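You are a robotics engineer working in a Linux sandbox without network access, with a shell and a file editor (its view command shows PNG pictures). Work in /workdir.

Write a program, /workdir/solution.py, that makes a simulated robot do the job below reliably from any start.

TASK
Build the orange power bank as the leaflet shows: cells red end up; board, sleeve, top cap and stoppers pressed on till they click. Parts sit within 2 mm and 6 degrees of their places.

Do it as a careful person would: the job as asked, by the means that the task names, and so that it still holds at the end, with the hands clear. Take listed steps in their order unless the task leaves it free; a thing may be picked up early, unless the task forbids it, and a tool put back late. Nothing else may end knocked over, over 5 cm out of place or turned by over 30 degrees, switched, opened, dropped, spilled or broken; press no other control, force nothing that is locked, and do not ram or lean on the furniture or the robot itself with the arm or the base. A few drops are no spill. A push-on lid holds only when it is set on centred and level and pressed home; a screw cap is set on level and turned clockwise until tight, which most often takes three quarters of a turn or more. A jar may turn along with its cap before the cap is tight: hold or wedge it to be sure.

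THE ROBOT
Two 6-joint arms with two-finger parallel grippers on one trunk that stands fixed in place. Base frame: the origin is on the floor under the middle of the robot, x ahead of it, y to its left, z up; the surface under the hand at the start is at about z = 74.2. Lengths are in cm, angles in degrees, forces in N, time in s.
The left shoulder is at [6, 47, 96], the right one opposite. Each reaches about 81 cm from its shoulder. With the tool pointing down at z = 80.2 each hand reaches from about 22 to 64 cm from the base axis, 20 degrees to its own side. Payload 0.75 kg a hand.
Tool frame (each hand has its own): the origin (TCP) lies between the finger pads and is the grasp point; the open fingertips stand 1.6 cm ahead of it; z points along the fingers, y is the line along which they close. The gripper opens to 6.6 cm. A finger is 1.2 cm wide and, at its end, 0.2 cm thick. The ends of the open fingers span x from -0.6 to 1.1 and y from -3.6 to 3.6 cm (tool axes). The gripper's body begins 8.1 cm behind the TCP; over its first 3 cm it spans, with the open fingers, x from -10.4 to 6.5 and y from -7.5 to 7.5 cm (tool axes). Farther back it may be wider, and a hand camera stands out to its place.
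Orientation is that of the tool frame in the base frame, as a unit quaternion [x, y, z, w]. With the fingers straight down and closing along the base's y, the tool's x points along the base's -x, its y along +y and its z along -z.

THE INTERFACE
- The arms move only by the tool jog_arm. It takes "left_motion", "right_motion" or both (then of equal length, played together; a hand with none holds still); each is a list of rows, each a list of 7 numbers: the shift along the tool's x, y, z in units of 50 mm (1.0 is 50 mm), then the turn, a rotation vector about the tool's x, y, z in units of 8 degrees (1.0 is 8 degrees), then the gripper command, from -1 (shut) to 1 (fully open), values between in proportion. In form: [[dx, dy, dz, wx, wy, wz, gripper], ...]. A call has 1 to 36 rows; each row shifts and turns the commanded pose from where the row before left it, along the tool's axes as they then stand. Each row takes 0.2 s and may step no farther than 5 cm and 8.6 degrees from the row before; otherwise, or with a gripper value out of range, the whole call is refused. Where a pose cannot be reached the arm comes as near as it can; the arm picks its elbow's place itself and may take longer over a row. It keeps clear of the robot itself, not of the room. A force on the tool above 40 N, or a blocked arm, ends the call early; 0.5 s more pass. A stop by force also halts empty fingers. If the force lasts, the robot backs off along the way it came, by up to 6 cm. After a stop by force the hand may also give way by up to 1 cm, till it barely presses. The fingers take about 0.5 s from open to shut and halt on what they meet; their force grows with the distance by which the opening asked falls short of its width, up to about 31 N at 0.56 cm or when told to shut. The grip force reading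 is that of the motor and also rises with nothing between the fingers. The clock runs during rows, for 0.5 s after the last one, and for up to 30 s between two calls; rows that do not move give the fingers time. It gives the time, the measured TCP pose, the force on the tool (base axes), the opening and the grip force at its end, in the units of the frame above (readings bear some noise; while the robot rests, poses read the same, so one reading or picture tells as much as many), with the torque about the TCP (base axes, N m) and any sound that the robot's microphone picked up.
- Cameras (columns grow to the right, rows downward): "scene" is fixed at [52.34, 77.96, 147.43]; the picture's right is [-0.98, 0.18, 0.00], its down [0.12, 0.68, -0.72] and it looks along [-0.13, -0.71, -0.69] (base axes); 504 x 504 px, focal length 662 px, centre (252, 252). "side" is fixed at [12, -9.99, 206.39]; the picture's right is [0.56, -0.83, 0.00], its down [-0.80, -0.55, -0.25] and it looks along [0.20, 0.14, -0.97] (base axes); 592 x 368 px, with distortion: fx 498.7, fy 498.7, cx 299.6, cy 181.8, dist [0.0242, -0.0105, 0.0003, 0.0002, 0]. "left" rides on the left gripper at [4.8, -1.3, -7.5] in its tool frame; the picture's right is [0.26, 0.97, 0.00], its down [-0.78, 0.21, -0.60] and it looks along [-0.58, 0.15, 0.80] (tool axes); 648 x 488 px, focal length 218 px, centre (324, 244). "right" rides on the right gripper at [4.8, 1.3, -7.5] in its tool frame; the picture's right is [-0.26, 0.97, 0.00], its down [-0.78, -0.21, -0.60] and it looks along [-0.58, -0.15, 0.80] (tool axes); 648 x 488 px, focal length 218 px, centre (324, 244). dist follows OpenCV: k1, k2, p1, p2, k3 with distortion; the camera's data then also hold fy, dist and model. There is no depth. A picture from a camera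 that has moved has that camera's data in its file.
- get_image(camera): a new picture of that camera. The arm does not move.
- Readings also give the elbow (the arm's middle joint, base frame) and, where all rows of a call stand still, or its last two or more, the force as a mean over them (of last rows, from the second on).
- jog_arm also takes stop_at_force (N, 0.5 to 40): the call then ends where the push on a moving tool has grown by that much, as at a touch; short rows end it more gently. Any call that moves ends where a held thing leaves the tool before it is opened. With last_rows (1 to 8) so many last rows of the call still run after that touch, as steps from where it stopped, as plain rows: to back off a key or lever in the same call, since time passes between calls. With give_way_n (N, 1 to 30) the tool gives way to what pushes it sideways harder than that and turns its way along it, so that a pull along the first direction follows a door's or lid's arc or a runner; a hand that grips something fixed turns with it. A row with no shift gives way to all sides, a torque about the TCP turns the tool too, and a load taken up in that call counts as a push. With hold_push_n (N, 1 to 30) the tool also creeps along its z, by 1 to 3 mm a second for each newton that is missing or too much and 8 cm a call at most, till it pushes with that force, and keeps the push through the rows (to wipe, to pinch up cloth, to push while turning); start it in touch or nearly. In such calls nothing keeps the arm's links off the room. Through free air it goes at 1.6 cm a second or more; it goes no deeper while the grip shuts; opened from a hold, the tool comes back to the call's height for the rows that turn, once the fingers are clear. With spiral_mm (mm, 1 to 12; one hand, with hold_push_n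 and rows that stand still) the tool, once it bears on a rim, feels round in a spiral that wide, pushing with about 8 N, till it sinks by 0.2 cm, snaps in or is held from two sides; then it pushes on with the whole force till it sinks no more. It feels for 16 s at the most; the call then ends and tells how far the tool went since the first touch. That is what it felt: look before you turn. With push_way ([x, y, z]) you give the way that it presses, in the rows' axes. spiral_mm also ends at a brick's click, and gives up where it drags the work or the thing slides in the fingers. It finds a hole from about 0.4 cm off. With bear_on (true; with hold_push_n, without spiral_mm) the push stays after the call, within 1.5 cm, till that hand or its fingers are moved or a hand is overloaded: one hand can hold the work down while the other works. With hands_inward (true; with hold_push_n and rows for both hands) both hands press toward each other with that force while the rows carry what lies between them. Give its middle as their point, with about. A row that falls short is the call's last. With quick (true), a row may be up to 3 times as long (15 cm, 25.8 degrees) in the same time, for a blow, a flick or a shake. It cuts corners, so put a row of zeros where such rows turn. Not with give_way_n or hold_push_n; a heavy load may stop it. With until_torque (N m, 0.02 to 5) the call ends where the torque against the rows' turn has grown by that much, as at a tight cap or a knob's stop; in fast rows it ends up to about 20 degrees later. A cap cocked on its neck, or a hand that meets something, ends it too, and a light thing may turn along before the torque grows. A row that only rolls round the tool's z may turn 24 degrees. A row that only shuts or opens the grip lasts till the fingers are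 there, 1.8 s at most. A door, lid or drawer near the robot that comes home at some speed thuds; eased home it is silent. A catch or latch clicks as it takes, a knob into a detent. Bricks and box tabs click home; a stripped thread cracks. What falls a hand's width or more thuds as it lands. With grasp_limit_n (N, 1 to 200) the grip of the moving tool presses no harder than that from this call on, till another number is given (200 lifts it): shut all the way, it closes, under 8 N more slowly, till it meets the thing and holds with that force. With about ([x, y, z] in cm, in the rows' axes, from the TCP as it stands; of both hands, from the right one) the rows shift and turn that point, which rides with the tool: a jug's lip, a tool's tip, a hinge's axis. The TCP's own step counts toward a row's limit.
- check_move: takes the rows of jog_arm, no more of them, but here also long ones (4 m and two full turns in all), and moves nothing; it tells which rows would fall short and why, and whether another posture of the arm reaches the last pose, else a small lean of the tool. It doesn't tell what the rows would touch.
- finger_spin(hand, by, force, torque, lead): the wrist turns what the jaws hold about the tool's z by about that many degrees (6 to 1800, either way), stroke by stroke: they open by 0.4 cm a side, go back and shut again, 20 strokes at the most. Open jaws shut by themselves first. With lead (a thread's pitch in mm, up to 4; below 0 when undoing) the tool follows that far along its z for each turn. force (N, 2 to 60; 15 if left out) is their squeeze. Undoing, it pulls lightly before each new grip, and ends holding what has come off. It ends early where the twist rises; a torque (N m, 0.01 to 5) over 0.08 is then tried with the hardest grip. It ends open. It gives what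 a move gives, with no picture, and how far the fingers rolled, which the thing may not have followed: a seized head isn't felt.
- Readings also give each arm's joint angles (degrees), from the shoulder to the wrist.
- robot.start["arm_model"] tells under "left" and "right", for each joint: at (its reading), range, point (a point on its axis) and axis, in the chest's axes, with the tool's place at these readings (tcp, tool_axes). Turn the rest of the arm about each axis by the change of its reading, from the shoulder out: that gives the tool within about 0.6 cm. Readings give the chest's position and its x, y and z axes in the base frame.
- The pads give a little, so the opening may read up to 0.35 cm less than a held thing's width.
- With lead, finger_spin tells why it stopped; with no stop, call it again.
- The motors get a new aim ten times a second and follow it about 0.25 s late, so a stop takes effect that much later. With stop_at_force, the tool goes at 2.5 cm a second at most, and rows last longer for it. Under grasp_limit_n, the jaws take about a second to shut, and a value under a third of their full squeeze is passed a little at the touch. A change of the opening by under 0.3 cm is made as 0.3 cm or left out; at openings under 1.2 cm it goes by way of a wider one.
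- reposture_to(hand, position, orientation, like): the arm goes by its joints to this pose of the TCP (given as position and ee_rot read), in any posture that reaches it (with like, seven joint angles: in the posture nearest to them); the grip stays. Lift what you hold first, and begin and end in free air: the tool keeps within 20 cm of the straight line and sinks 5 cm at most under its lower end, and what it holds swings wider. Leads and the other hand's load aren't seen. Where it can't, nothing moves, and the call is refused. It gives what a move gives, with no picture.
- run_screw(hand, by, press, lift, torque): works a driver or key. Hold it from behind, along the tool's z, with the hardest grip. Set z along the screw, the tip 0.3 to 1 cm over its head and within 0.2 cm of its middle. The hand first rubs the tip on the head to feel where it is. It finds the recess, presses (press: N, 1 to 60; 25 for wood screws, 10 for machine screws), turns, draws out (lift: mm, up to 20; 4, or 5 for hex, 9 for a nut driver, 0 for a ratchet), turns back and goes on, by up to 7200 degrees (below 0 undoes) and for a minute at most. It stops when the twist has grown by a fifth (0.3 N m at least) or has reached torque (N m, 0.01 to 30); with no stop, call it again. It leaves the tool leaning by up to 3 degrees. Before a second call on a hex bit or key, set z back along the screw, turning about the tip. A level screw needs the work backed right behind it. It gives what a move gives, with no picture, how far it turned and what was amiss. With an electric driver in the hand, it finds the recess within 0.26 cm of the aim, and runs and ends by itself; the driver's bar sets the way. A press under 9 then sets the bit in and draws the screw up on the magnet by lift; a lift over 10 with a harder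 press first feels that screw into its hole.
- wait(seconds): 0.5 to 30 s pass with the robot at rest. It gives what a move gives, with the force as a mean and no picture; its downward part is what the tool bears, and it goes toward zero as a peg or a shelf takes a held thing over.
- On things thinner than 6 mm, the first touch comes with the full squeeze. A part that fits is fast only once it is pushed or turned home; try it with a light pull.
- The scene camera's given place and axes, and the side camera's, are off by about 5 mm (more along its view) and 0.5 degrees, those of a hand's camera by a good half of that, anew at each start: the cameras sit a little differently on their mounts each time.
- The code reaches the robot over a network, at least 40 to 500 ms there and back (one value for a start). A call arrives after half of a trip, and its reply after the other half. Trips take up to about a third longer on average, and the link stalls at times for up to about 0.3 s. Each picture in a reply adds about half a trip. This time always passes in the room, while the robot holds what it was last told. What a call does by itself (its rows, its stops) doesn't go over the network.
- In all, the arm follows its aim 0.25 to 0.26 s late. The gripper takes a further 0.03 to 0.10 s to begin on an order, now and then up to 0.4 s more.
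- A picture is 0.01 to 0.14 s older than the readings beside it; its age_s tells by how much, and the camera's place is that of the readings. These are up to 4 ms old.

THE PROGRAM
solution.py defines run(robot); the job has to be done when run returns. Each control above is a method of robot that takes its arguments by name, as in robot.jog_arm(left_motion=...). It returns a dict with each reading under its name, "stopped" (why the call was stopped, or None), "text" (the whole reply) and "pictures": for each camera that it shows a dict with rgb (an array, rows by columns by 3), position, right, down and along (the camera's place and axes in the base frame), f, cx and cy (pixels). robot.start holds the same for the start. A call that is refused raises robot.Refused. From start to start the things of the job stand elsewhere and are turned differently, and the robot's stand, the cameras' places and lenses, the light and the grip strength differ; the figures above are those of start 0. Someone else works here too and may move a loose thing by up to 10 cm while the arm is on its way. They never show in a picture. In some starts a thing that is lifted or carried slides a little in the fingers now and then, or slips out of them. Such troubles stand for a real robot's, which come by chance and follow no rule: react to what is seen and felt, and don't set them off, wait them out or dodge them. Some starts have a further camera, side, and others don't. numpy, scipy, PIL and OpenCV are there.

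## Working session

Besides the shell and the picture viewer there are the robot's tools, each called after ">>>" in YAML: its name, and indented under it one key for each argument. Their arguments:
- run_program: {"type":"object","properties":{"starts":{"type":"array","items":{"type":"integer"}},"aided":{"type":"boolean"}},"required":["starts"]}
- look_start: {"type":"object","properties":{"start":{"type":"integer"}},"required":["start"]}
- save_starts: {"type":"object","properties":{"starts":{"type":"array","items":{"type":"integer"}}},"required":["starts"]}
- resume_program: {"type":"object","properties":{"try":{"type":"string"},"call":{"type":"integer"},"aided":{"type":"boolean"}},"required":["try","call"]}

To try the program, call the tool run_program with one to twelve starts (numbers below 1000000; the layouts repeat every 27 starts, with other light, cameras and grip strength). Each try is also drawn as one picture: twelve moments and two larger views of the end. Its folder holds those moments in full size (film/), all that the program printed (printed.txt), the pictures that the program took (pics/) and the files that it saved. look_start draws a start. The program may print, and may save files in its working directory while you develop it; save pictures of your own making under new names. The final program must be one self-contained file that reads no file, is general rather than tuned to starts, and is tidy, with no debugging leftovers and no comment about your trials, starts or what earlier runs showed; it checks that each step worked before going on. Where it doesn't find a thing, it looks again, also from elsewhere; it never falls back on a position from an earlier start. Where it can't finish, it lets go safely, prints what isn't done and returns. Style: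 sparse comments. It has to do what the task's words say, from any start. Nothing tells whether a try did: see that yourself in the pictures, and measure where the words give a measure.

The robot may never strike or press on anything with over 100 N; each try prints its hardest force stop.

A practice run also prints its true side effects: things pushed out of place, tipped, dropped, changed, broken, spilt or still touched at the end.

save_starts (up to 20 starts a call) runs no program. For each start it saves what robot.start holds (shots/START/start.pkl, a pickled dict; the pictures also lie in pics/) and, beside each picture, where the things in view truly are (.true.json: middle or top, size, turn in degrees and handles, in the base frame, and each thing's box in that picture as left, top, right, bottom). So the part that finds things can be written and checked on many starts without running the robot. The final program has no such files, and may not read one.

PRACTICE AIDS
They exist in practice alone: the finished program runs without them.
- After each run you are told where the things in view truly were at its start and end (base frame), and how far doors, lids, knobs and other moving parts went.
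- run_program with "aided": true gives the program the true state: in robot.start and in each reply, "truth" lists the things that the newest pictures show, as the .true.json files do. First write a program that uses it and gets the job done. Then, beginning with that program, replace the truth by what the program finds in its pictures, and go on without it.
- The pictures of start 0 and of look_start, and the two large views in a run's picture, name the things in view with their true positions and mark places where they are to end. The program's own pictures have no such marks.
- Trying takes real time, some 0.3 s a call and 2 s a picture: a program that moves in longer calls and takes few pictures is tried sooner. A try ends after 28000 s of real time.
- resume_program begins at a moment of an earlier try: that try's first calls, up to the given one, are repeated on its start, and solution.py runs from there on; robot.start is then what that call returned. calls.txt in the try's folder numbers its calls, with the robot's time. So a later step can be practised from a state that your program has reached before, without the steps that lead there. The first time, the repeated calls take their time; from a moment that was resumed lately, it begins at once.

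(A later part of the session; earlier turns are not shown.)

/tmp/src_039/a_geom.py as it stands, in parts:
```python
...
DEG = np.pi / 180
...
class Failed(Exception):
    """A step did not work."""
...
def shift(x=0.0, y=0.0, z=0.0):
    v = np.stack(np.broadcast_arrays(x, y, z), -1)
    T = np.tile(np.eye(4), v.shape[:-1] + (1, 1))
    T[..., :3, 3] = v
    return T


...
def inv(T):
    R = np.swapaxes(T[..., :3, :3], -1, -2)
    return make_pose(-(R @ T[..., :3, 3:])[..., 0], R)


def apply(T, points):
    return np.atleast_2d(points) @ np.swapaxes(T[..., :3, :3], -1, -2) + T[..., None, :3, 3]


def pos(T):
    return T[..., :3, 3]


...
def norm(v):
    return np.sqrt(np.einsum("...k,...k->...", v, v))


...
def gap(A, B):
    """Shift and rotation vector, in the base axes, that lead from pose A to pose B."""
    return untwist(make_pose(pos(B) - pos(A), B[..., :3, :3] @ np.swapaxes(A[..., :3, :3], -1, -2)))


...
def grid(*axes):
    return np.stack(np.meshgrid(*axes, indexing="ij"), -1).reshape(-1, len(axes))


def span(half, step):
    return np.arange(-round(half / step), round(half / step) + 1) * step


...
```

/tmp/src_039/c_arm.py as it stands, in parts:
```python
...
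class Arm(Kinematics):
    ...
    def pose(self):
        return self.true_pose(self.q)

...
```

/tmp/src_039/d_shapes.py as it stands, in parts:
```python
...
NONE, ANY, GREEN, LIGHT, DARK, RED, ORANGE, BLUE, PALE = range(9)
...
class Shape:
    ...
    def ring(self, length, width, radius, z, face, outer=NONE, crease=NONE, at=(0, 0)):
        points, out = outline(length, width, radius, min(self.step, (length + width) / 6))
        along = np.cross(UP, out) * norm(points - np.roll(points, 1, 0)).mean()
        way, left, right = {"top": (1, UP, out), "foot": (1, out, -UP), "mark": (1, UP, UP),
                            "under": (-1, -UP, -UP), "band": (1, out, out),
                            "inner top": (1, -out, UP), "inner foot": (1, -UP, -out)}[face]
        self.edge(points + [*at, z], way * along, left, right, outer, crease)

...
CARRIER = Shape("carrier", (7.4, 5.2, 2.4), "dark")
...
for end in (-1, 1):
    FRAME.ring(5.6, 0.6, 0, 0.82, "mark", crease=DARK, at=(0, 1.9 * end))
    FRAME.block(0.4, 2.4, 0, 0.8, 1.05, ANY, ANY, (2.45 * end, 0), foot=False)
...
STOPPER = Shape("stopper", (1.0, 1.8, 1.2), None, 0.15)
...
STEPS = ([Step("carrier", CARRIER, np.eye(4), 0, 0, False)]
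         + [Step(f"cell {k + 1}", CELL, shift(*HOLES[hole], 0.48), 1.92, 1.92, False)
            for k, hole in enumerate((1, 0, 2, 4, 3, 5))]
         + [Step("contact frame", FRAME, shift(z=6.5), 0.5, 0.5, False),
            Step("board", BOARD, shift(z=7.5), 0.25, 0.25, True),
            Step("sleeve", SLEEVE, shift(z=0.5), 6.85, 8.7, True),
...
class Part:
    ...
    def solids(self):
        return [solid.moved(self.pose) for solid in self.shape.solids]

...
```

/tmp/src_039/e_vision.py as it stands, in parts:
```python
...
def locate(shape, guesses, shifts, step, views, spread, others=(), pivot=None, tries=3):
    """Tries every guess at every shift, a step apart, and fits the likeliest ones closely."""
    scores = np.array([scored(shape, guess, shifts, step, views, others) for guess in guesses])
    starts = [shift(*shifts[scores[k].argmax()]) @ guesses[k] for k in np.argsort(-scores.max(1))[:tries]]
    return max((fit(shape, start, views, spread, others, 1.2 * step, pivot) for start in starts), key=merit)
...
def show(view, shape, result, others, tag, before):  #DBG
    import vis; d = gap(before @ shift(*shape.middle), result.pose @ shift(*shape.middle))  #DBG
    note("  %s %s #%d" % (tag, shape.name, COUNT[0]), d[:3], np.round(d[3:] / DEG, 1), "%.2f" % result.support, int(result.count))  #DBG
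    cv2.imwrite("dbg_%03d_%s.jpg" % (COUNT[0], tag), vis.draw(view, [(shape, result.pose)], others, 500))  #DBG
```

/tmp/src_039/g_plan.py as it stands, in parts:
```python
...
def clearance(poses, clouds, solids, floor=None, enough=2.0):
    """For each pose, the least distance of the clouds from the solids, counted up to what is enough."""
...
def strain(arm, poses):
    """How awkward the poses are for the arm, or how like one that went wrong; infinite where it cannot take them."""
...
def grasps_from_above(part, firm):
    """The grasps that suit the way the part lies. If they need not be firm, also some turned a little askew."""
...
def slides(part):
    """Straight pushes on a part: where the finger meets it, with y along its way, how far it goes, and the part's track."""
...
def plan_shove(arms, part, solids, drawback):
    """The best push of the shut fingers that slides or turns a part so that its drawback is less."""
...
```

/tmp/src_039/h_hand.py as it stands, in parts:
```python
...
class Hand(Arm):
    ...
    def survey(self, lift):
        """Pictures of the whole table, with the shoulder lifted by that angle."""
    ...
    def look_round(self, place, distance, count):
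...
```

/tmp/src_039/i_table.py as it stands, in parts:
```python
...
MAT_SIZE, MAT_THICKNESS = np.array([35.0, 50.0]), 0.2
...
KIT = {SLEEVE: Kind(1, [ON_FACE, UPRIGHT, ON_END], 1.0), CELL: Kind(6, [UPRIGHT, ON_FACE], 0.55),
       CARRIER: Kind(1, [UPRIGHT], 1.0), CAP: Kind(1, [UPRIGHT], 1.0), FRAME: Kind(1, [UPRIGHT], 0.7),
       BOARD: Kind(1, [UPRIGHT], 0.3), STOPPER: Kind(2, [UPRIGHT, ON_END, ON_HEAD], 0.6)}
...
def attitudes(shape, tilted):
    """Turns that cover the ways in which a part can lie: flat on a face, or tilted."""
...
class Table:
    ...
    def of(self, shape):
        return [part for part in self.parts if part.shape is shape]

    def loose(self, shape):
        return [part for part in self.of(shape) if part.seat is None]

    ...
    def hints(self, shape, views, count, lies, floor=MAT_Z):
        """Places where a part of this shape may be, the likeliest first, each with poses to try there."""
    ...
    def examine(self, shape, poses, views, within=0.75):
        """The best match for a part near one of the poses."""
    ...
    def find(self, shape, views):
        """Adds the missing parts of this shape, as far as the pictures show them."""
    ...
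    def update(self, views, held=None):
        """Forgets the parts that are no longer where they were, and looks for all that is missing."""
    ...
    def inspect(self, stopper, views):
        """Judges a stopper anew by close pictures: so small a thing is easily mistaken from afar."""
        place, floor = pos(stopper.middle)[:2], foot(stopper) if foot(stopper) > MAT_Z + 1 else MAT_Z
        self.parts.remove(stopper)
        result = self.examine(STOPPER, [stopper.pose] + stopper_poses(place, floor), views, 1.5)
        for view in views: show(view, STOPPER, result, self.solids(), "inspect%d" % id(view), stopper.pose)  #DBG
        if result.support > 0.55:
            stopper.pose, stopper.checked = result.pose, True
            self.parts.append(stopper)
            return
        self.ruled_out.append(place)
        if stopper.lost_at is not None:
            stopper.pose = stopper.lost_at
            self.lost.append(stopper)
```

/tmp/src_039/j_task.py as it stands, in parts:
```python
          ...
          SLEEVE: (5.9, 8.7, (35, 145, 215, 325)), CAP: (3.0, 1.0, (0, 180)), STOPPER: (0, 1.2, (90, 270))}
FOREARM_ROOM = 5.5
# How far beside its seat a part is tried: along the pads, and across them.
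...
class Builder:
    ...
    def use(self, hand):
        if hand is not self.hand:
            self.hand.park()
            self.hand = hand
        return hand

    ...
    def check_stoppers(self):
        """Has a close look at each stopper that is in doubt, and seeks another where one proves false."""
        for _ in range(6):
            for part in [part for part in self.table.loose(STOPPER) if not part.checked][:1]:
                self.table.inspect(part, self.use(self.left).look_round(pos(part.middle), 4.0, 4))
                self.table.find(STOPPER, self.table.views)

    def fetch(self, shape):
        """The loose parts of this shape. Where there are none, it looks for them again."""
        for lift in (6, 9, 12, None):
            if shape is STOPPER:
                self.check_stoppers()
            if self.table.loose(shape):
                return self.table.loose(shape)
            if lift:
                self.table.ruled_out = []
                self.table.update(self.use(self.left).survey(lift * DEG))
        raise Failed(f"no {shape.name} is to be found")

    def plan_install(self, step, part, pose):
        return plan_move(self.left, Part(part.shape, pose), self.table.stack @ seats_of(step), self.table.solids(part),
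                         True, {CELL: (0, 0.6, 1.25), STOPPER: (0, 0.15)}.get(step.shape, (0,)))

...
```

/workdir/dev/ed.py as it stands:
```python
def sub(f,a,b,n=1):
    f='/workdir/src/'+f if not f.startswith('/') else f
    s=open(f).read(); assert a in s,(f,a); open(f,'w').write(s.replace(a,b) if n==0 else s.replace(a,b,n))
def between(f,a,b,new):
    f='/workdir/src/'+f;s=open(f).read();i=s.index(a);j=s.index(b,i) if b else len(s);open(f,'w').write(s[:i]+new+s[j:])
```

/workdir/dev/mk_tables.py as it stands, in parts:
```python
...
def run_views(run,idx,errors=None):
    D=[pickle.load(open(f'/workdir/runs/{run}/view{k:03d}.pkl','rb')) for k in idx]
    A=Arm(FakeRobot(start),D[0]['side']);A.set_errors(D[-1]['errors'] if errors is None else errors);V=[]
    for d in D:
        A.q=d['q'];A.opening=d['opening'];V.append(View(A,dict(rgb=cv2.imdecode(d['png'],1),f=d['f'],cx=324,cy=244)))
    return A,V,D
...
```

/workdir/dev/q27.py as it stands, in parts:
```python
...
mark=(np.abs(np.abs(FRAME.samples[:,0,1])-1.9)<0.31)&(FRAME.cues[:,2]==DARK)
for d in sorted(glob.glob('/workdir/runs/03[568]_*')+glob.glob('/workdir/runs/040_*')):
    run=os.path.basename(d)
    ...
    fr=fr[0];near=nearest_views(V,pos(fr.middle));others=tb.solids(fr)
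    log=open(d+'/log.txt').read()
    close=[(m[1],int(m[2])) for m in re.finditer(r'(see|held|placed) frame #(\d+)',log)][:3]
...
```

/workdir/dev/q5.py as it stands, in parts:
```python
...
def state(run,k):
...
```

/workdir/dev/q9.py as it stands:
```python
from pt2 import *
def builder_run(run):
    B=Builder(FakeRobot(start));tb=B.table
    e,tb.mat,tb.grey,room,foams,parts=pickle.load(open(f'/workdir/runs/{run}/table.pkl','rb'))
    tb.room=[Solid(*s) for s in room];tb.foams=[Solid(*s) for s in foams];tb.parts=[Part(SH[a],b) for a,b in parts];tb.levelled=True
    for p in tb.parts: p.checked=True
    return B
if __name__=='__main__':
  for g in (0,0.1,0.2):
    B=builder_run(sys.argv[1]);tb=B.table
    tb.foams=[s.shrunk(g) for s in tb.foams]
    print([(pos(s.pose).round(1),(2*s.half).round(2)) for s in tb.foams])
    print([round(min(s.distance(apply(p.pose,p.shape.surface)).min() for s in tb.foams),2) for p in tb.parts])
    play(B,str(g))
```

View /workdir/start0/pics/000_side.png

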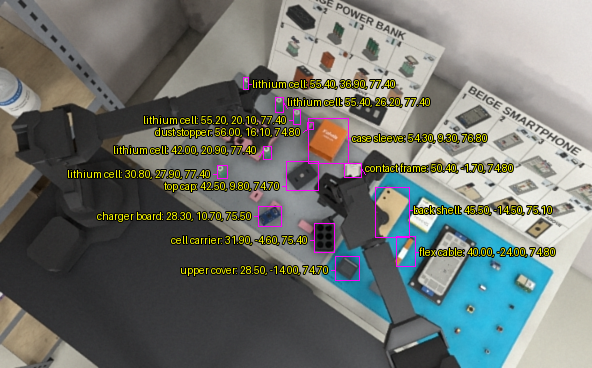

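```bash
cd /workdir/dev && cat > q29.py <<'E'
from q5 import *
import re,os
TIL=attitudes(STOPPER,True)
cases=[]
for d in sorted(glob.glob('/workdir/runs/03[3-8]_*')+glob.glob('/workdir/runs/040_*')):
    if not os.path.exists(d+'/log.txt'): continue
    log=open(d+'/log.txt').read()
    got=[]
    for m in re.finditer(r'hint stopper \[([^\]]*)\] \[([^\]]*)\] ([\d.]+) (\d+)\n  inspect\d+ stopper #(\d+)',log):
        c=np.array(m[1].split(),float)
        if float(m[3])<0.66 and all(norm(c-g)>1 for g in got) and len(got)<4: cases.append((os.path.basename(d),int(m[5]),c,float(m[3]),int(m[4])));got.append(c)
print(len(cases))
for run,k,c,s,n in cases[int(sys.argv[1])::2]:
    H,tb=state(run,k)
    A,V,D=run_views(run,range(k-3,k+1))
    tb.parts=[p for p in tb.parts if not(p.shape is STOPPER and norm(pos(p.middle)-c)<2.5)]
    t=time.time()
    poses=[shift(*c[:2],74.7)@T@shift(*-STOPPER.middle) for T in TIL[::2]]
    r=locate(STOPPER,poses,grid(span(0.6,0.2),span(0.6,0.2),(-0.1,0.1)),0.2,V,[0.3,0.3,0.15,0.1,0.1,0.1],tb.solids(),tries=12)
    print(run,k,c,s,n,'-> %.2f %d'%r[1:3],apply(r.pose,STOPPER.middle)[0],r.pose[2,:3],'%.0fs'%(time.time()-t),flush=True)
E
(timeout 560 python q29.py 0 > /tmp/o0 &  timeout 560 python q29.py 1 > /tmp/o1; wait); cat /tmp/o0 /tmp/o1
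```

```text
24
033_start146 18 [41.57 15.81 74.77] 0.16 227 -> 0.29 231 [40.96 16.33 74.53] [-0.52  0.8   0.28] 12s
033_start146 30 [29.81 23.57 74.78] 0.39 248 -> 0.53 226 [29.84 23.53 74.61] [ 0.18  0.12 -0.98] 11s
035_start147 22 [44.97  2.07 74.74] 0.62 268 -> 0.66 261 [44.94  2.04 74.66] [-0.    0.01  1.  ] 12s
036_start156 26 [23.45 38.58 74.49] 0.4 258 -> 0.53 250 [23.63 38.55 74.57] [-0.94  0.01  0.33] 12s
036_start156 110 [58.64  6.42 74.59] 0.26 246 -> 0.36 233 [58.58  6.5  74.63] [0.46 0.17 0.87] 12s
036_start169 26 [23.82 38.18 74.71] 0.42 277 -> 0.56 228 [23.82 38.39 74.44] [-0.58  0.    0.81] 12s
038_start156 22 [59.26 -1.23 74.72] 0.63 238 -> 0.69 239 [59.21 -1.22 74.68] [-0.99  0.13  0.01] 13s
038_start156 123 [60.07  3.43 74.52] 0.65 255 -> 0.50 305 [59.7   4.01 74.47] [-0.73  0.21 -0.64] 13s
040_start193 22 [59.97  9.23 74.79] 0.64 247 -> 0.60 251 [59.96  9.23 74.77] [0.03 0.19 0.98] 13s
040_start196 18 [59.34  6.01 74.53] 0.65 296 -> 0.67 296 [59.37  6.05 74.58] [-0.99  0.02  0.16] 12s
040_start210 126 [23.93 39.35 74.69] 0.41 293 -> 0.52 249 [23.59 38.7  74.46] [-0.88 -0.02  0.48] 13s
040_start210 134 [19.32 46.06 74.5 ] 0.39 245 -> 0.50 171 [18.97 45.71 74.41] [-0.14  0.12  0.98] 12s
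24
033_start146 26 [29.64 44.98 74.68] 0.41 319 -> 0.45 268 [29.6  45.17 74.59] [-0.73 -0.03  0.68] 12s
033_start146 130 [19.74 52.27 74.6 ] 0.26 197 -> 0.29 177 [19.61 52.27 74.56] [-0.02  0.07  1.  ] 12s
036_start156 22 [59.4  -0.76 74.73] 0.5 282 -> 0.53 294 [59.43 -0.6  74.45] [-0.97 -0.03 -0.23] 12s
036_start156 30 [57.24 32.16 74.7 ] 0.44 138 -> 0.58 96 [56.59 32.37 74.67] [0.01 0.07 1.  ] 9s
036_start169 22 [58.1   6.15 74.59] 0.33 232 -> 0.32 229 [58.11  5.51 74.87] [0.29 0.38 0.88] 12s
036_start169 30 [57.1  23.06 74.79] 0.46 169 -> 0.56 137 [57.3  22.78 74.61] [-0.55  0.33  0.77] 9s
038_start156 100 [58.74 -2.89 74.6 ] 0.59 252 -> 0.72 204 [58.76 -3.25 74.71] [-0.83  0.02  0.55] 12s
040_start193 18 [44.3   2.13 74.84] 0.6 254 -> 0.61 256 [44.31  2.17 74.89] [0.   0.04 1.  ] 12s
040_start193 108 [44.4  17.23 74.87] 0.62 269 -> 0.68 268 [44.4  17.24 74.9 ] [-0.03  0.03  1.  ] 12s
040_start210 18 [59.22 -1.3  74.71] 0.62 243 -> 0.60 246 [59.29 -0.86 74.56] [0.97 0.17 0.19] 12s
040_start210 130 [19.1  44.56 74.61] 0.32 182 -> 0.37 218 [19.36 44.79 74.29] [0.12 0.14 0.98] 12s
040_start211 18 [48.7  -5.14 74.8 ] 0.59 228 -> 0.63 241 [48.68 -5.09 74.85] [0.1  0.11 0.99] 12s
```

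```bash
cd /workdir && python - <<'E'
import sys; sys.path.insert(0,'dev')
from ed import *
sub('d_shapes.py','''FRAME.ring(5.6, 0.6, 0, 0.82, "mark", crease=DARK, at=(0, 1.9 * end))''','''FRAME.ring(5.6, 0.6, 0, 0.82, "mark", crease=ANY, at=(0, 1.9 * end))''')
sub('j_task.py','FOREARM_ROOM = 5.5','ELBOW_ROOM = 8.5')
sub('j_task.py','FOREARM_ROOM','ELBOW_ROOM')
sub('i_table.py','''        for view in views: show(view, STOPPER''','''        if 0.38 < result.support < 0.68:  # It may lean on something.
            poses = shift(*place, floor + 0.6) @ np.array(attitudes(STOPPER, True)[::2]) @ shift(*-STOPPER.middle)
            leaning = self.examine(STOPPER, poses, views)
            result = leaning if leaning.support > max(0.64, result.support + 0.05) else result
        for view in views: show(view, STOPPER''')
between('j_task.py','    def fetch(self, shape):','    def plan_install','''    def search(self, shape, lift):
        """Looks over the whole table again, and then closely at the likeliest places."""
        table, hand = self.table, self.use(self.left)
        table.ruled_out = []
        table.update(hand.survey(lift))
        for poses in table.hints(shape, table.views, 2, KIT[shape].lies):
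            if not table.loose(shape):
                table.find(shape, hand.look_round(apply(poses[0], shape.middle)[0], 9, 4))

    def fetch(self, shape):
        """The loose parts of this shape. Where there are none, it looks for them again."""
        for lift in (6, 10, None):
            if shape is STOPPER:
                self.check_stoppers()
            if self.table.loose(shape):
                return self.table.loose(shape)
            if lift:
                self.search(shape, lift * DEG)
        raise Failed(f"no {shape.name} is to be found")

''')
E
cat dev/q23.py
```

```text
from q9 import *
import q5,time
def at(run,k):
    B=builder_run(run);H,tb=q5.state(run,k);B.table.parts=tb.parts
    c=tb.of(CARRIER)[0];B.table.stack=c.pose
    for p in tb.parts:
        if norm(pos(p.middle)[:2]-pos(c.pose)[:2])<3.3: p.seat=inv(c.pose)@p.pose
    return B
for run,k,sh in (('036_start156',160,STOPPER),('036_start157',73,FRAME),('036_start157',81,FRAME),('036_start169',135,STOPPER),('036_start163',92,STOPPER)):
    B=at(run,k);part=B.table.loose(sh)[0];step=[s for s in STEPS if s.shape is sh][-1]
    print(run,pos(part.middle),part.pose[2,:3],yaw_of(part.pose)/DEG)
    for _ in range(4):
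        t=time.time();hand,plan=B.plan_restage(step,part)
        print('   restage',hand.side,'%.1f'%plan.cost,plan.grasp is not None and plan.grasp.skew/DEG,'direct %.1f'%B.plan_install(step,part,part.pose).cost,'%.1fs'%(time.time()-t))
        if plan.grasp is not None and abs(plan.grasp.skew)<25*DEG: break
        t=time.time();plan=B.best_shove(part);hand=plan.arm
        if plan.start is None: print('   no shove %.1fs'%(time.time()-t));break
        way=pos(plan.end)-pos(plan.start)
        print('   shove',hand.side,'%.1f'%plan.cost,way,'from',apply(plan.start,TIP)[0]-pos(part.middle),'q',hand.readings_for(plan.start)/DEG,'%.1fs'%(time.time()-t),'->',apply(plan.goal,sh.middle)[0,:2],'%.0f'%(gap(part.pose,plan.goal)[5]/DEG))
        part.pose=plan.goal
```

```bash
cd /workdir/dev && cat > q30.py <<'E'
from q9 import *
import q5,time
def at(run,k):
    B=builder_run(run);H,tb=q5.state(run,k);B.table.parts=tb.parts
    c=tb.of(CARRIER)[0];B.table.stack=c.pose
    for p in tb.parts:
        if norm(pos(p.middle)[:2]-pos(c.pose)[:2])<3.3: p.seat=inv(c.pose)@p.pose
    return B
B=at('040_start210',95);part=B.table.loose(STOPPER)[0];step=STEPS[-1]
print(pos(part.middle),part.pose[:3,:3],B.table.room[-3].pose[:3,3])
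solids=B.table.solids(part);P0=part.pose
import g_plan
def dr(pose):
    hands=(B.left,B.right);grasps=grasps_from_above(part,False)[::3];table=B.table
    place = apply(pose, part.shape.middle)[0, :2]
    effort = min(np.min(strain(hand, pose @ grasps.pose) + 2 * grasps.cost, initial=35) for hand in hands)
    far = min(norm(place - B.left.shoulder[:2]), norm(place - B.right.shoulder[:2]) + 3)
    room = clearance(pose[None], [(part.shape.surface, 0)], solids, enough=3.0)[0]
    off_mat = np.maximum(np.abs(place - table.mat) + 1 - MAT_SIZE / 2, 0).sum()
    return effort,max(far - 55, 0),3 * (3 - room),3 * off_mat
print('now',dr(P0))
allsl=list(slides(part));orig=g_plan.slides
out=[]
for s in allsl:
    x=apply(inv(s[0]),pos(part.middle))[0,0]
    if abs(x)>0.25: continue
    g_plan.slides=lambda p:[s]
    pl=plan_shove((B.left,B.right),part,solids,lambda p:sum(dr(p)))
    if pl.arm: out.append((pl.cost,pl.arm.side,s[1],round(x,2),pos(pl.end)-pos(pl.start),np.round(dr(pl.goal),1),round(gap(P0,pl.goal)[5]/DEG)))
for o in sorted(out,key=lambda o:o[0])[:25]: print(o)
E
timeout 500 python q30.py
```

```text
[59.22 -1.3  74.71] [[-0.   -0.98  0.19]
 [-0.    0.19  0.98]
 [-1.    0.   -0.  ]] [74.2  16.05 86.67]
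now (np.float64(16.87270741787183), np.float64(16.875050555322602), np.float64(0.0), np.float64(6.074755777981281))
(np.float64(24.447096977007327), 'left', np.float64(3.5), np.float64(0.0), array([-4.9 , -4.11,  0.  ]), array([ 4. , 14.7,  0. ,  0. ]), 0)
(np.float64(26.90837645714138), 'left', np.float64(3.5), np.float64(0.23), array([-3.37, -2.83,  0.  ]), array([ 6.4, 15.2,  0. ,  0. ]), -45)
(np.float64(27.77074427835581), 'left', np.float64(2.0), np.float64(0.0), array([-3.75, -3.15,  0.  ]), array([ 4.4, 16.2,  0. ,  1.5]), 0)
(np.float64(27.849760162126636), 'left', np.float64(2.0), np.float64(0.23), array([-2.22, -1.86,  0.  ]), array([ 5.2, 16.3,  0. ,  1.1]), -17)
(np.float64(29.1262578707981), 'left', np.float64(2.0), np.float64(0.23), array([-1.45, -2.51,  0.  ]), array([ 5.8, 16.3,  0. ,  2.3]), -25)
(np.float64(30.806438577969047), 'left', np.float64(2.0), np.float64(-0.23), array([-1.86, -2.22,  0.  ]), array([ 7.1, 16.5,  0. ,  3.5]), 28)
(np.float64(30.86791831682444), 'right', np.float64(2.0), np.float64(0.23), array([-1.45,  2.51,  0.  ]), array([ 5.8, 15.3,  0. ,  4.4]), -28)
(np.float64(31.236808180363763), 'left', np.float64(2.0), np.float64(0.0), array([-1.86, -2.22,  0.  ]), array([ 9.1, 16.2,  0. ,  2.2]), 0)
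(np.float64(32.05350622242609), 'left', np.float64(2.0), np.float64(-0.23), array([-3.75, -3.15,  0.  ]), array([ 7. , 16.4,  0. ,  2.7]), 28)
(np.float64(33.19040381058876), 'left', np.float64(2.0), np.float64(0.0), array([-1.45, -2.51,  0.  ]), array([ 9.1, 16.3,  0. ,  3.1]), 0)
(np.float64(36.359902266852735), 'right', np.float64(2.0), np.float64(0.23), array([ 1.86, -2.22,  0.  ]), array([ 5.3, 17.8,  0. ,  8.7]), -22)
(np.float64(37.80979715909014), 'right', np.float64(2.0), np.float64(-0.23), array([ 0.99, -2.73,  0.  ]), array([ 6.7, 17.9,  0. ,  9.1]), 22)
(np.float64(40.16043569274756), 'left', np.float64(2.0), np.float64(0.23), array([1.45, 2.51, 0.  ]), array([ 8.6, 16.9,  0. ,  9.8]), -25)
(np.float64(41.21505169356392), 'left', np.float64(2.0), np.float64(0.23), array([1.86, 2.22, 0.  ]), array([ 9.7, 17.2,  0. , 10.5]), -22)
```

```bash
cd /workdir && python build.py dbg 6 1300
```

```text
2523 lines
```

>>> run_program:
  starts: [210,237,264,206,195,196,212,213,214,215]
  aided: true

```text
start 210: the program ran to its end; ended at 1701 s after 914 calls; force stops 0; side effects: none; picture: runs/041_start210/film.png
truly, at the start (base frame, cm): cell carrier middle [47.1, 6.2, 75.4], turned -58.0 degrees; lithium cell middle [43.7, 37.9, 77.4], turned 88.0 degrees; lithium cell middle [47.0, 29.5, 77.4], turned -50.0 degrees; lithium cell middle [46.4, -6.2, 77.4], turned -138.0 degrees; lithium cell middle [38.0, 30.0, 77.4], turned -34.0 degrees; lithium cell middle [37.1, 21.8, 77.4], turned 162.0 degrees; lithium cell middle [26.7, 34.5, 77.4], turned 6.0 degrees; contact frame middle [37.4, -3.1, 74.8], turned 174.0 degrees; charger board middle [57.4, 4.0, 75.0], turned -17.0 degrees; case sleeve middle [55.8, 34.7, 76.8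], turned -77.0 degrees; top cap middle [26.9, 22.2, 74.7], turned 91.0 degrees; dust stopper middle [36.9, 5.1, 74.8], turned -152.0 degrees; dust stopper middle [58.8, -2.0, 74.7], turned 0.0 degrees; upper cover middle [28.5, -14.0, 74.7], turned -90.0 degrees; back shell middle [45.5, -14.5, 75.1], turned -90.0 degrees; flex cable middle [40.0, -24.0, 74.8], turned -90.0 degrees
truly, at the end (base frame, cm): cell carrier middle [40.3, 11.5, 75.4], turned -80.0 degrees; lithium cell middle [41.4, 11.8, 77.9], turned 125.0 degrees; lithium cell middle [38.8, 13.5, 77.9], turned -106.0 degrees; lithium cell middle [41.0, 13.8, 77.9], turned 157.0 degrees; lithium cell middle [39.6, 9.2, 77.9], turned -87.0 degrees; lithium cell middle [39.2, 11.3, 77.9], turned 158.0 degrees; lithium cell middle [41.7, 9.6, 77.9], turned 1.0 degrees; contact frame middle [40.3, 11.5, 81.3], turned 100.0 degrees; charger board middle [40.3, 11.5, 82.5], turned -80.0 degrees; case sleeve middle [40.3, 11.5, 79.1], turned -80.0 degrees; top cap middle [40.3, 11.5, 83.4], turned 100.0 degrees; dust stopper middle [40.6, 9.6, 84.0], turned 100.0 degrees; dust stopper middle [39.9, 13.5, 84.0], turned 100.0 degrees; speaker box middle [28.5, -37.0, 75.2], turned -90.0 degrees; camera window middle [28.0, -31.0, 75.1], turned -90.0 degrees; board cleaner cap middle [15.0, 71.3, 111.6], turned 0.0 degrees
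The power bank is built.
END calls 914 t 1701.3 cpu 658

start 237: the program ran to its end; ended at 2041 s after 928 calls; force stops 0; side effects: none; picture: runs/041_start237/film.png
truly, at the start (base frame, cm): cell carrier middle [47.1, 6.2, 75.4], turned -58.0 degrees; lithium cell middle [43.7, 37.9, 77.4], turned 88.0 degrees; lithium cell middle [47.0, 29.5, 77.4], turned -50.0 degrees; lithium cell middle [46.4, -6.2, 77.4], turned -138.0 degrees; lithium cell middle [38.0, 30.0, 77.4], turned -34.0 degrees; lithium cell middle [37.1, 21.8, 77.4], turned 162.0 degrees; lithium cell middle [26.7, 34.5, 77.4], turned 6.0 degrees; contact frame middle [37.4, -3.1, 74.8], turned 174.0 degrees; charger board middle [57.4, 4.0, 75.0], turned -17.0 degrees; case sleeve middle [55.8, 34.7, 76.8], turned -77.0 degrees; top cap middle [26.9, 22.2, 74.7], turned 91.0 degrees; dust stopper middle [36.9, 5.1, 74.8], turned -152.0 degrees; dust stopper middle [58.8, -2.0, 74.7], turned 0.0 degrees; upper cover middle [28.5, -14.0, 74.7], turned -90.0 degrees; back shell middle [45.5, -14.5, 75.1], turned -90.0 degrees; flex cable middle [40.0, -24.0, 74.8], turned -90.0 degrees
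truly, at the end (base frame, cm): cell carrier middle [39.8, 11.5, 75.4], turned -77.0 degrees; lithium cell middle [40.9, 11.8, 77.9], turned 133.0 degrees; lithium cell middle [38.2, 13.4, 77.9], turned -106.0 degrees; lithium cell middle [40.4, 13.9, 77.9], turned 162.0 degrees; lithium cell middle [38.8, 11.3, 77.9], turned -49.0 degrees; lithium cell middle [39.2, 9.1, 77.9], turned 125.0 degrees; lithium cell middle [41.4, 9.6, 77.9], turned 0.0 degrees; contact frame middle [39.8, 11.5, 81.3], turned 103.0 degrees; charger board middle [39.8, 11.5, 82.5], turned -77.0 degrees; case sleeve middle [39.8, 11.5, 79.1], turned 103.0 degrees; top cap middle [39.8, 11.5, 83.4], turned 103.0 degrees; dust stopper middle [40.3, 9.6, 84.0], turned 102.0 degrees; dust stopper middle [39.4, 13.5, 84.0], turned 103.0 degrees; speaker box middle [28.5, -37.0, 75.2], turned -90.0 degrees; camera window middle [28.0, -31.0, 75.1], turned -90.0 degrees; board cleaner cap middle [15.0, 71.3, 111.6], turned 0.0 degrees
The power bank is built.
END calls 928 t 2040.8 cpu 715

start 264: the program ran to its end; ended at 4575 s after 1189 calls; force stops 0; side effects: none; picture: runs/041_start264/film.png
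truly, at the start (base frame, cm): cell carrier middle [47.1, 6.2, 75.4], turned -58.0 degrees; lithium cell middle [43.7, 38.0, 77.4], turned 88.0 degrees; lithium cell middle [47.0, 29.5, 77.4], turned -50.0 degrees; lithium cell middle [46.4, -6.2, 77.4], turned -138.0 degrees; lithium cell middle [38.0, 30.0, 77.4], turned -34.0 degrees; lithium cell middle [37.1, 21.8, 77.4], turned 162.0 degrees; lithium cell middle [26.7, 34.5, 77.4], turned 6.0 degrees; contact frame middle [37.4, -3.1, 74.8], turned 174.0 degrees; charger board middle [57.4, 4.0, 75.0], turned -17.0 degrees; case sleeve middle [55.8, 34.7, 76.8], turned -77.0 degrees; top cap middle [26.9, 22.2, 74.7], turned 91.0 degrees; dust stopper middle [36.9, 5.1, 74.8], turned -152.0 degrees; dust stopper middle [58.8, -2.0, 74.7], turned 0.0 degrees; upper cover middle [28.5, -14.0, 74.7], turned -90.0 degrees; back shell middle [45.5, -14.5, 75.1], turned -90.0 degrees; flex cable middle [40.0, -24.0, 74.8], turned -90.0 degrees
truly, at the end (base frame, cm): cell carrier middle [41.1, 12.6, 75.4], turned -30.0 degrees; lithium cell middle [41.6, 13.5, 77.9], turned -167.0 degrees; lithium cell middle [38.6, 12.7, 77.9], turned -60.0 degrees; lithium cell middle [39.7, 14.6, 77.9], turned -76.0 degrees; lithium cell middle [42.4, 10.5, 77.9], turned -40.0 degrees; lithium cell middle [40.5, 11.6, 77.9], turned 161.0 degrees; lithium cell middle [43.5, 12.4, 77.9], turned -21.0 degrees; contact frame middle [41.1, 12.6, 81.3], turned 150.0 degrees; charger board middle [41.1, 12.6, 82.5], turned 150.0 degrees; case sleeve middle [41.1, 12.6, 79.1], turned -30.0 degrees; top cap middle [41.1, 12.6, 83.4], turned 150.0 degrees; dust stopper middle [42.8, 11.6, 84.0], turned 150.0 degrees; dust stopper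 middle [58.7, -3.4, 74.6], turned -40.0 degrees; speaker box middle [28.5, -37.0, 75.2], turned -90.0 degrees; camera window middle [28.0, -31.0, 75.1], turned -90.0 degrees; lower cover middle [28.5, -24.0, 74.7], turned -90.0 degrees
too many failures
END calls 1189 t 4574.7 cpu 3211

start 206: the program ran to its end; ended at 1304 s after 739 calls; force stops 0; side effects: none; picture: runs/041_start206/film.png
truly, at the start (base frame, cm): cell carrier middle [52.5, 6.3, 75.4], turned -178.0 degrees; lithium cell middle [36.6, 31.7, 77.4], turned 28.0 degrees; lithium cell middle [47.0, 29.5, 77.4], turned -50.0 degrees; lithium cell middle [57.3, -4.7, 77.4], turned 142.0 degrees; lithium cell middle [29.7, 41.7, 77.4], turned -63.0 degrees; lithium cell middle [29.9, 25.6, 77.4], turned -93.0 degrees; lithium cell middle [35.0, 22.7, 77.4], turned 90.0 degrees; contact frame middle [33.0, -6.0, 74.8], turned 178.0 degrees; charger board middle [27.7, 11.3, 75.4], turned 155.0 degrees; case sleeve middle [42.0, 14.3, 76.8], turned -176.0 degrees; top cap middle [29.9, 34.0, 74.7], turned -104.0 degrees; dust stopper middle [51.6, 16.3, 74.8], turned -140.0 degrees; dust stopper middle [57.0, 23.9, 74.8], turned 13.0 degrees; upper cover middle [28.5, -14.0, 74.7], turned -90.0 degrees; lower cover middle [28.5, -24.0, 74.7], turned -90.0 degrees; back shell middle [45.5, -14.5, 75.1], turned -90.0 degrees
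truly, at the end (base frame, cm): cell carrier middle [26.6, 3.5, 75.4], turned 82.0 degrees; lithium cell middle [27.7, 3.4, 77.9], turned 5.0 degrees; lithium cell middle [25.2, 1.4, 77.9], turned -177.0 degrees; lithium cell middle [25.8, 5.8, 77.9], turned 158.0 degrees; lithium cell middle [27.4, 1.2, 77.9], turned -141.0 degrees; lithium cell middle [27.9, 5.5, 77.9], turned -152.0 degrees; contact frame middle [26.6, 3.5, 81.3], turned -97.0 degrees; charger board middle [26.6, 3.5, 82.5], turned 83.0 degrees; case sleeve middle [26.6, 3.5, 79.1], turned -98.0 degrees; top cap middle [26.6, 3.5, 83.4], turned -98.0 degrees; dust stopper middle [26.3, 1.5, 84.0], turned 80.0 degrees; dust stopper middle [26.8, 5.5, 84.0], turned 83.0 degrees; speaker box middle [28.5, -37.0, 75.2], turned -90.0 degrees; camera window middle [28.0, -31.0, 75.1], turned -90.0 degrees; lower cover middle [28.5, -24.0, 74.7], turned -90.0 degrees; board cleaner bottle middle [15.0, 71.3, 103.4], turned 0.0 degrees
The power bank is built.
END calls 739 t 1304.1 cpu 315

start 195: the program ran to its end; ended at 927 s after 559 calls; force stops 0; side effects: none; picture: runs/041_start195/film.png
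truly, at the start (base frame, cm): cell carrier middle [45.9, 17.2, 75.4], turned -125.0 degrees; lithium cell middle [61.4, 46.5, 74.9], turned 178.0 degrees; lithium cell middle [54.2, 19.2, 77.4], turned -70.0 degrees; lithium cell middle [49.1, 4.3, 77.4], turned -38.0 degrees; lithium cell middle [35.2, 26.5, 77.4], turned 27.0 degrees; lithium cell middle [36.8, 22.0, 77.4], turned 106.0 degrees; lithium cell middle [30.7, 22.7, 77.4], turned 177.0 degrees; contact frame middle [42.4, 1.8, 74.8], turned -73.0 degrees; charger board middle [42.6, -6.7, 75.0], turned -155.0 degrees; case sleeve middle [57.3, 2.9, 76.8], turned 89.0 degrees; top cap middle [38.2, 34.2, 74.7], turned -176.0 degrees; dust stopper middle [29.1, 2.5, 74.8], turned -42.0 degrees; dust stopper middle [57.5, 14.1, 74.8], turned -80.0 degrees; upper cover middle [33.5, -14.0, 74.7], turned -90.0 degrees; back shell middle [50.5, -14.5, 75.1], turned -90.0 degrees; lower cover middle [33.5, -24.0, 74.7], turned -90.0 degrees
truly, at the end (base frame, cm): cell carrier middle [30.8, 7.0, 75.4], turned -91.0 degrees; lithium cell middle [31.9, 9.2, 77.9], turned -100.0 degrees; lithium cell middle [31.9, 7.0, 77.9], turned -41.0 degrees; lithium cell middle [31.9, 4.8, 77.9], turned -120.0 degrees; lithium cell middle [29.6, 4.8, 77.9], turned -32.0 degrees; lithium cell middle [29.7, 7.0, 77.9], turned 82.0 degrees; lithium cell middle [29.7, 9.2, 77.9], turned -57.0 degrees; contact frame middle [30.8, 7.0, 81.3], turned -91.0 degrees; charger board middle [30.8, 7.0, 82.5], turned -91.0 degrees; case sleeve middle [30.8, 7.0, 79.1], turned 89.0 degrees; top cap middle [30.8, 7.0, 83.4], turned 89.0 degrees; dust stopper middle [30.8, 9.0, 84.0], turned -90.0 degrees; dust stopper middle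 [30.8, 5.0, 84.0], turned 89.0 degrees; speaker box middle [33.5, -37.0, 75.2], turned -90.0 degrees; camera window middle [33.0, -31.0, 75.1], turned -90.0 degrees; lower cover middle [33.5, -24.0, 74.7], turned -90.0 degrees
The power bank is built.
END calls 559 t 927.1 cpu 171

start 196: the program ran to its end; ended at 957 s after 501 calls; force stops 0; side effects: none; picture: runs/041_start196/film.png
truly, at the start (base frame, cm): cell carrier middle [33.2, 33.3, 75.4], turned -108.0 degrees; lithium cell middle [45.7, 38.6, 77.4], turned 68.0 degrees; lithium cell middle [47.0, 29.5, 77.4], turned -50.0 degrees; lithium cell middle [57.2, 22.2, 77.4], turned 4.0 degrees; lithium cell middle [34.9, 41.9, 77.4], turned 92.0 degrees; lithium cell middle [34.6, 21.3, 77.4], turned 81.0 degrees; lithium cell middle [26.5, 16.6, 77.4], turned 38.0 degrees; contact frame middle [42.5, 18.4, 74.8], turned -88.0 degrees; charger board middle [41.4, 8.8, 75.0], turned -170.0 degrees; case sleeve middle [44.0, -1.3, 76.8], turned -105.0 degrees; top cap middle [55.9, 35.2, 74.7], turned 76.0 degrees; dust stopper middle [46.9, 6.0, 74.8], turned 32.0 degrees; dust stopper middle [59.4, 6.0, 74.5], turned -9.0 degrees; upper cover middle [28.5, -14.0, 74.7], turned -90.0 degrees; back shell middle [45.5, -14.5, 75.1], turned -90.0 degrees; flex cable middle [40.0, -24.0, 74.8], turned -90.0 degrees
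truly, at the end (base frame, cm): cell carrier middle [33.8, 26.5, 75.4], turned -76.0 degrees; lithium cell middle [34.9, 26.7, 77.9], turned 100.0 degrees; lithium cell middle [32.8, 26.2, 77.9], turned -66.0 degrees; lithium cell middle [35.4, 24.6, 77.9], turned -107.0 degrees; lithium cell middle [34.4, 28.9, 77.9], turned -114.0 degrees; lithium cell middle [33.3, 24.1, 77.9], turned 35.0 degrees; lithium cell middle [32.2, 28.4, 77.9], turned -138.0 degrees; contact frame middle [33.8, 26.5, 81.3], turned -76.0 degrees; charger board middle [33.8, 26.5, 82.5], turned -76.0 degrees; case sleeve middle [33.8, 26.5, 79.1], turned 104.0 degrees; top cap middle [33.8, 26.5, 83.4], turned -76.0 degrees; dust stopper middle [34.3, 24.6, 84.0], turned 104.0 degrees; dust stopper middle [33.3, 28.4, 84.0], turned 105.0 degrees; speaker box middle [28.5, -37.0, 75.2], turned -90.0 degrees; camera window middle [28.0, -31.0, 75.1], turned -90.0 degrees; board cleaner bottle middle [15.0, 71.3, 103.4], turned 0.0 degrees
The power bank is built.
END calls 501 t 956.6 cpu 148

start 212: the program ran to its end; ended at 1074 s after 614 calls; force stops 0; side effects: none; picture: runs/041_start212/film.png
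truly, at the start (base frame, cm): cell carrier middle [42.5, 17.5, 75.4], turned -79.0 degrees; lithium cell middle [37.8, 34.5, 77.4], turned 26.0 degrees; lithium cell middle [51.9, 24.1, 77.4], turned 83.0 degrees; lithium cell middle [57.5, 20.4, 77.4], turned 146.0 degrees; lithium cell middle [39.9, 41.6, 77.4], turned 45.0 degrees; lithium cell middle [37.8, 27.6, 77.4], turned 167.0 degrees; lithium cell middle [48.9, -6.5, 77.4], turned 9.0 degrees; contact frame middle [38.0, 4.9, 74.8], turned 0.0 degrees; charger board middle [54.7, -0.8, 75.0], turned 174.0 degrees; case sleeve middle [55.4, 8.1, 76.8], turned -65.0 degrees; top cap middle [25.7, 28.7, 74.7], turned -80.0 degrees; dust stopper middle [25.6, 1.7, 74.8], turned 176.0 degrees; dust stopper middle [28.2, 12.2, 74.8], turned 171.0 degrees; upper cover middle [28.5, -14.0, 74.7], turned -90.0 degrees; back shell middle [45.5, -14.5, 75.1], turned -90.0 degrees; flex cable middle [40.0, -24.0, 74.8], turned -90.0 degrees
truly, at the end (base frame, cm): cell carrier middle [54.4, 39.9, 75.4], turned 15.0 degrees; lithium cell middle [52.6, 38.2, 77.9], turned 64.0 degrees; lithium cell middle [54.7, 38.8, 77.9], turned 113.0 degrees; lithium cell middle [56.3, 41.5, 77.9], turned -146.0 degrees; lithium cell middle [54.2, 40.9, 77.9], turned -176.0 degrees; lithium cell middle [56.8, 39.4, 77.9], turned 147.0 degrees; lithium cell middle [52.0, 40.4, 77.9], turned 116.0 degrees; contact frame middle [54.5, 39.9, 81.3], turned 15.0 degrees; charger board middle [54.5, 39.9, 82.5], turned -165.0 degrees; case sleeve middle [54.4, 39.9, 79.1], turned 15.0 degrees; top cap middle [54.4, 39.9, 83.4], turned 15.0 degrees; dust stopper middle [56.4, 40.4, 84.0], turned -165.0 degrees; dust stopper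 middle [52.5, 39.4, 84.0], turned -164.0 degrees; speaker box middle [28.5, -37.0, 75.2], turned -90.0 degrees; camera window middle [28.0, -31.0, 75.1], turned -90.0 degrees; board cleaner bottle middle [15.0, 71.3, 103.4], turned 0.0 degrees
The power bank is built.
END calls 614 t 1074.0 cpu 199

start 213: the program ran to its end; ended at 910 s after 506 calls; force stops 0; side effects: none; picture: runs/041_start213/film.png
truly, at the start (base frame, cm): cell carrier middle [50.4, 22.9, 75.4], turned -152.0 degrees; lithium cell middle [50.2, 40.5, 77.4], turned 97.0 degrees; lithium cell middle [56.4, 13.2, 77.4], turned 87.0 degrees; lithium cell middle [56.0, 30.3, 77.4], turned 90.0 degrees; lithium cell middle [37.5, 40.5, 77.4], turned -69.0 degrees; lithium cell middle [39.8, 21.1, 77.4], turned 79.0 degrees; lithium cell middle [26.4, 17.0, 77.4], turned -59.0 degrees; contact frame middle [46.6, 13.6, 74.8], turned -4.0 degrees; charger board middle [35.7, 14.9, 75.0], turned 119.0 degrees; case sleeve middle [50.4, 3.0, 76.8], turned 132.0 degrees; top cap middle [29.3, 42.0, 74.7], turned 15.0 degrees; dust stopper middle [32.8, 1.4, 74.8], turned 121.0 degrees; dust stopper middle [27.9, 21.2, 74.8], turned -38.0 degrees; upper cover middle [28.5, -9.0, 74.7], turned -90.0 degrees; back shell middle [45.5, -9.5, 75.1], turned -90.0 degrees; flex cable middle [40.0, -19.0, 74.8], turned -90.0 degrees
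truly, at the end (base frame, cm): cell carrier middle [33.8, 28.6, 75.4], turned 0.0 degrees; lithium cell middle [33.8, 27.5, 77.9], turned 73.0 degrees; lithium cell middle [31.6, 29.7, 77.9], turned 167.0 degrees; lithium cell middle [36.0, 29.6, 77.9], turned -39.0 degrees; lithium cell middle [31.6, 27.4, 77.9], turned 124.0 degrees; lithium cell middle [33.8, 29.6, 77.9], turned -161.0 degrees; lithium cell middle [36.0, 27.5, 77.9], turned -5.0 degrees; contact frame middle [33.8, 28.5, 81.3], turned 0.0 degrees; charger board middle [33.8, 28.5, 82.5], turned 0.0 degrees; case sleeve middle [33.8, 28.6, 79.1], turned 0.0 degrees; top cap middle [33.8, 28.6, 83.4], turned 180.0 degrees; dust stopper middle [35.8, 28.5, 84.0], turned 180.0 degrees; dust stopper middle [31.8, 28.6, 84.0], turned -1.0 degrees; speaker box middle [28.5, -32.0, 75.2], turned -90.0 degrees; camera window middle [28.0, -26.0, 75.1], turned -90.0 degrees; lower cover middle [28.5, -19.0, 74.7], turned -90.0 degrees
The power bank is built.
END calls 506 t 910.3 cpu 129

start 214: the program ran to its end; ended at 975 s after 502 calls; force stops 0; side effects: none; picture: runs/041_start214/film.png
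truly, at the start (base frame, cm): cell carrier middle [43.6, 10.2, 75.4], turned -98.0 degrees; lithium cell middle [55.8, 40.7, 77.4], turned -27.0 degrees; lithium cell middle [47.0, 29.5, 77.4], turned -50.0 degrees; lithium cell middle [44.4, 20.4, 77.4], turned -123.0 degrees; lithium cell middle [28.6, 42.1, 77.4], turned 169.0 degrees; lithium cell middle [41.0, 29.5, 77.4], turned 70.0 degrees; lithium cell middle [37.3, 14.1, 77.4], turned 175.0 degrees; contact frame middle [55.4, 31.7, 74.8], turned 96.0 degrees; charger board middle [42.0, -5.0, 75.0], turned 153.0 degrees; case sleeve middle [55.3, 15.3, 76.8], turned -99.0 degrees; top cap middle [33.8, 28.6, 74.7], turned -109.0 degrees; dust stopper middle [25.5, 35.1, 74.8], turned 53.0 degrees; dust stopper middle [28.5, 1.9, 74.8], turned 141.0 degrees; upper cover middle [28.5, -14.0, 74.7], turned -90.0 degrees; back shell middle [45.5, -14.5, 75.1], turned -90.0 degrees; flex cable middle [40.0, -24.0, 74.8], turned -90.0 degrees
truly, at the end (base frame, cm): cell carrier middle [25.7, 7.6, 75.4], turned -75.0 degrees; lithium cell middle [27.3, 5.7, 77.9], turned 53.0 degrees; lithium cell middle [26.2, 9.9, 77.9], turned 106.0 degrees; lithium cell middle [24.6, 7.3, 77.9], turned -179.0 degrees; lithium cell middle [26.7, 7.8, 77.9], turned -133.0 degrees; lithium cell middle [25.2, 5.2, 77.9], turned 27.0 degrees; lithium cell middle [24.0, 9.4, 77.9], turned 153.0 degrees; contact frame middle [25.7, 7.5, 81.3], turned 105.0 degrees; charger board middle [25.7, 7.6, 82.5], turned 105.0 degrees; case sleeve middle [25.6, 7.6, 79.1], turned -75.0 degrees; top cap middle [25.6, 7.6, 83.4], turned -75.0 degrees; dust stopper middle [26.2, 5.6, 84.0], turned 106.0 degrees; dust stopper middle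 [25.1, 9.5, 84.0], turned 105.0 degrees; speaker box middle [28.5, -37.0, 75.2], turned -90.0 degrees; camera window middle [28.0, -31.0, 75.1], turned -90.0 degrees; board cleaner bottle middle [15.0, 71.3, 103.4], turned 0.0 degrees
The power bank is built.
END calls 502 t 975.0 cpu 143

start 215: the program ran to its end; ended at 1978 s after 923 calls; force stops 0; side effects: none; picture: runs/041_start215/film.png
truly, at the start (base frame, cm): cell carrier middle [47.6, 1.4, 75.4], turned -173.0 degrees; lithium cell middle [53.9, 36.4, 77.4], turned -176.0 degrees; lithium cell middle [52.3, 25.1, 77.4], turned -124.0 degrees; lithium cell middle [36.1, 8.7, 77.4], turned 108.0 degrees; lithium cell middle [41.0, 34.5, 77.4], turned 30.0 degrees; lithium cell middle [29.8, 13.8, 77.4], turned 91.0 degrees; lithium cell middle [36.8, -3.4, 77.4], turned -8.0 degrees; contact frame middle [34.2, 24.9, 74.8], turned 52.0 degrees; charger board middle [56.1, -3.7, 75.0], turned -173.0 degrees; case sleeve middle [43.0, 12.7, 76.8], turned 7.0 degrees; top cap middle [33.0, 37.6, 74.7], turned -145.0 degrees; dust stopper middle [51.9, 11.4, 74.8], turned -173.0 degrees; dust stopper middle [54.9, 31.3, 74.8], turned -74.0 degrees; upper cover middle [28.5, -14.0, 74.7], turned -90.0 degrees; back shell middle [45.5, -14.5, 75.1], turned -90.0 degrees; flex cable middle [40.0, -24.0, 74.8], turned -90.0 degrees
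truly, at the end (base frame, cm): cell carrier middle [25.9, 6.2, 75.4], turned -74.0 degrees; lithium cell middle [27.6, 4.4, 77.9], turned 58.0 degrees; lithium cell middle [24.8, 6.0, 77.9], turned 174.0 degrees; lithium cell middle [24.3, 8.1, 77.9], turned 61.0 degrees; lithium cell middle [26.9, 6.6, 77.9], turned 59.0 degrees; lithium cell middle [25.5, 3.8, 77.9], turned 72.0 degrees; lithium cell middle [26.3, 8.6, 77.9], turned -61.0 degrees; contact frame middle [25.9, 6.3, 81.3], turned 106.0 degrees; charger board middle [25.9, 6.3, 82.5], turned -74.0 degrees; case sleeve middle [25.9, 6.2, 79.1], turned 106.0 degrees; top cap middle [25.9, 6.2, 83.4], turned 106.0 degrees; dust stopper middle [25.3, 8.2, 84.0], turned 107.0 degrees; dust stopper middle [26.5, 4.3, 84.0], turned -74.0 degrees; speaker box middle [28.5, -37.0, 75.2], turned -90.0 degrees; camera window middle [28.0, -31.0, 75.1], turned -90.0 degrees; lower cover middle [28.5, -24.0, 74.7], turned -90.0 degrees
The power bank is built.
END calls 923 t 1977.6 cpu 889
```

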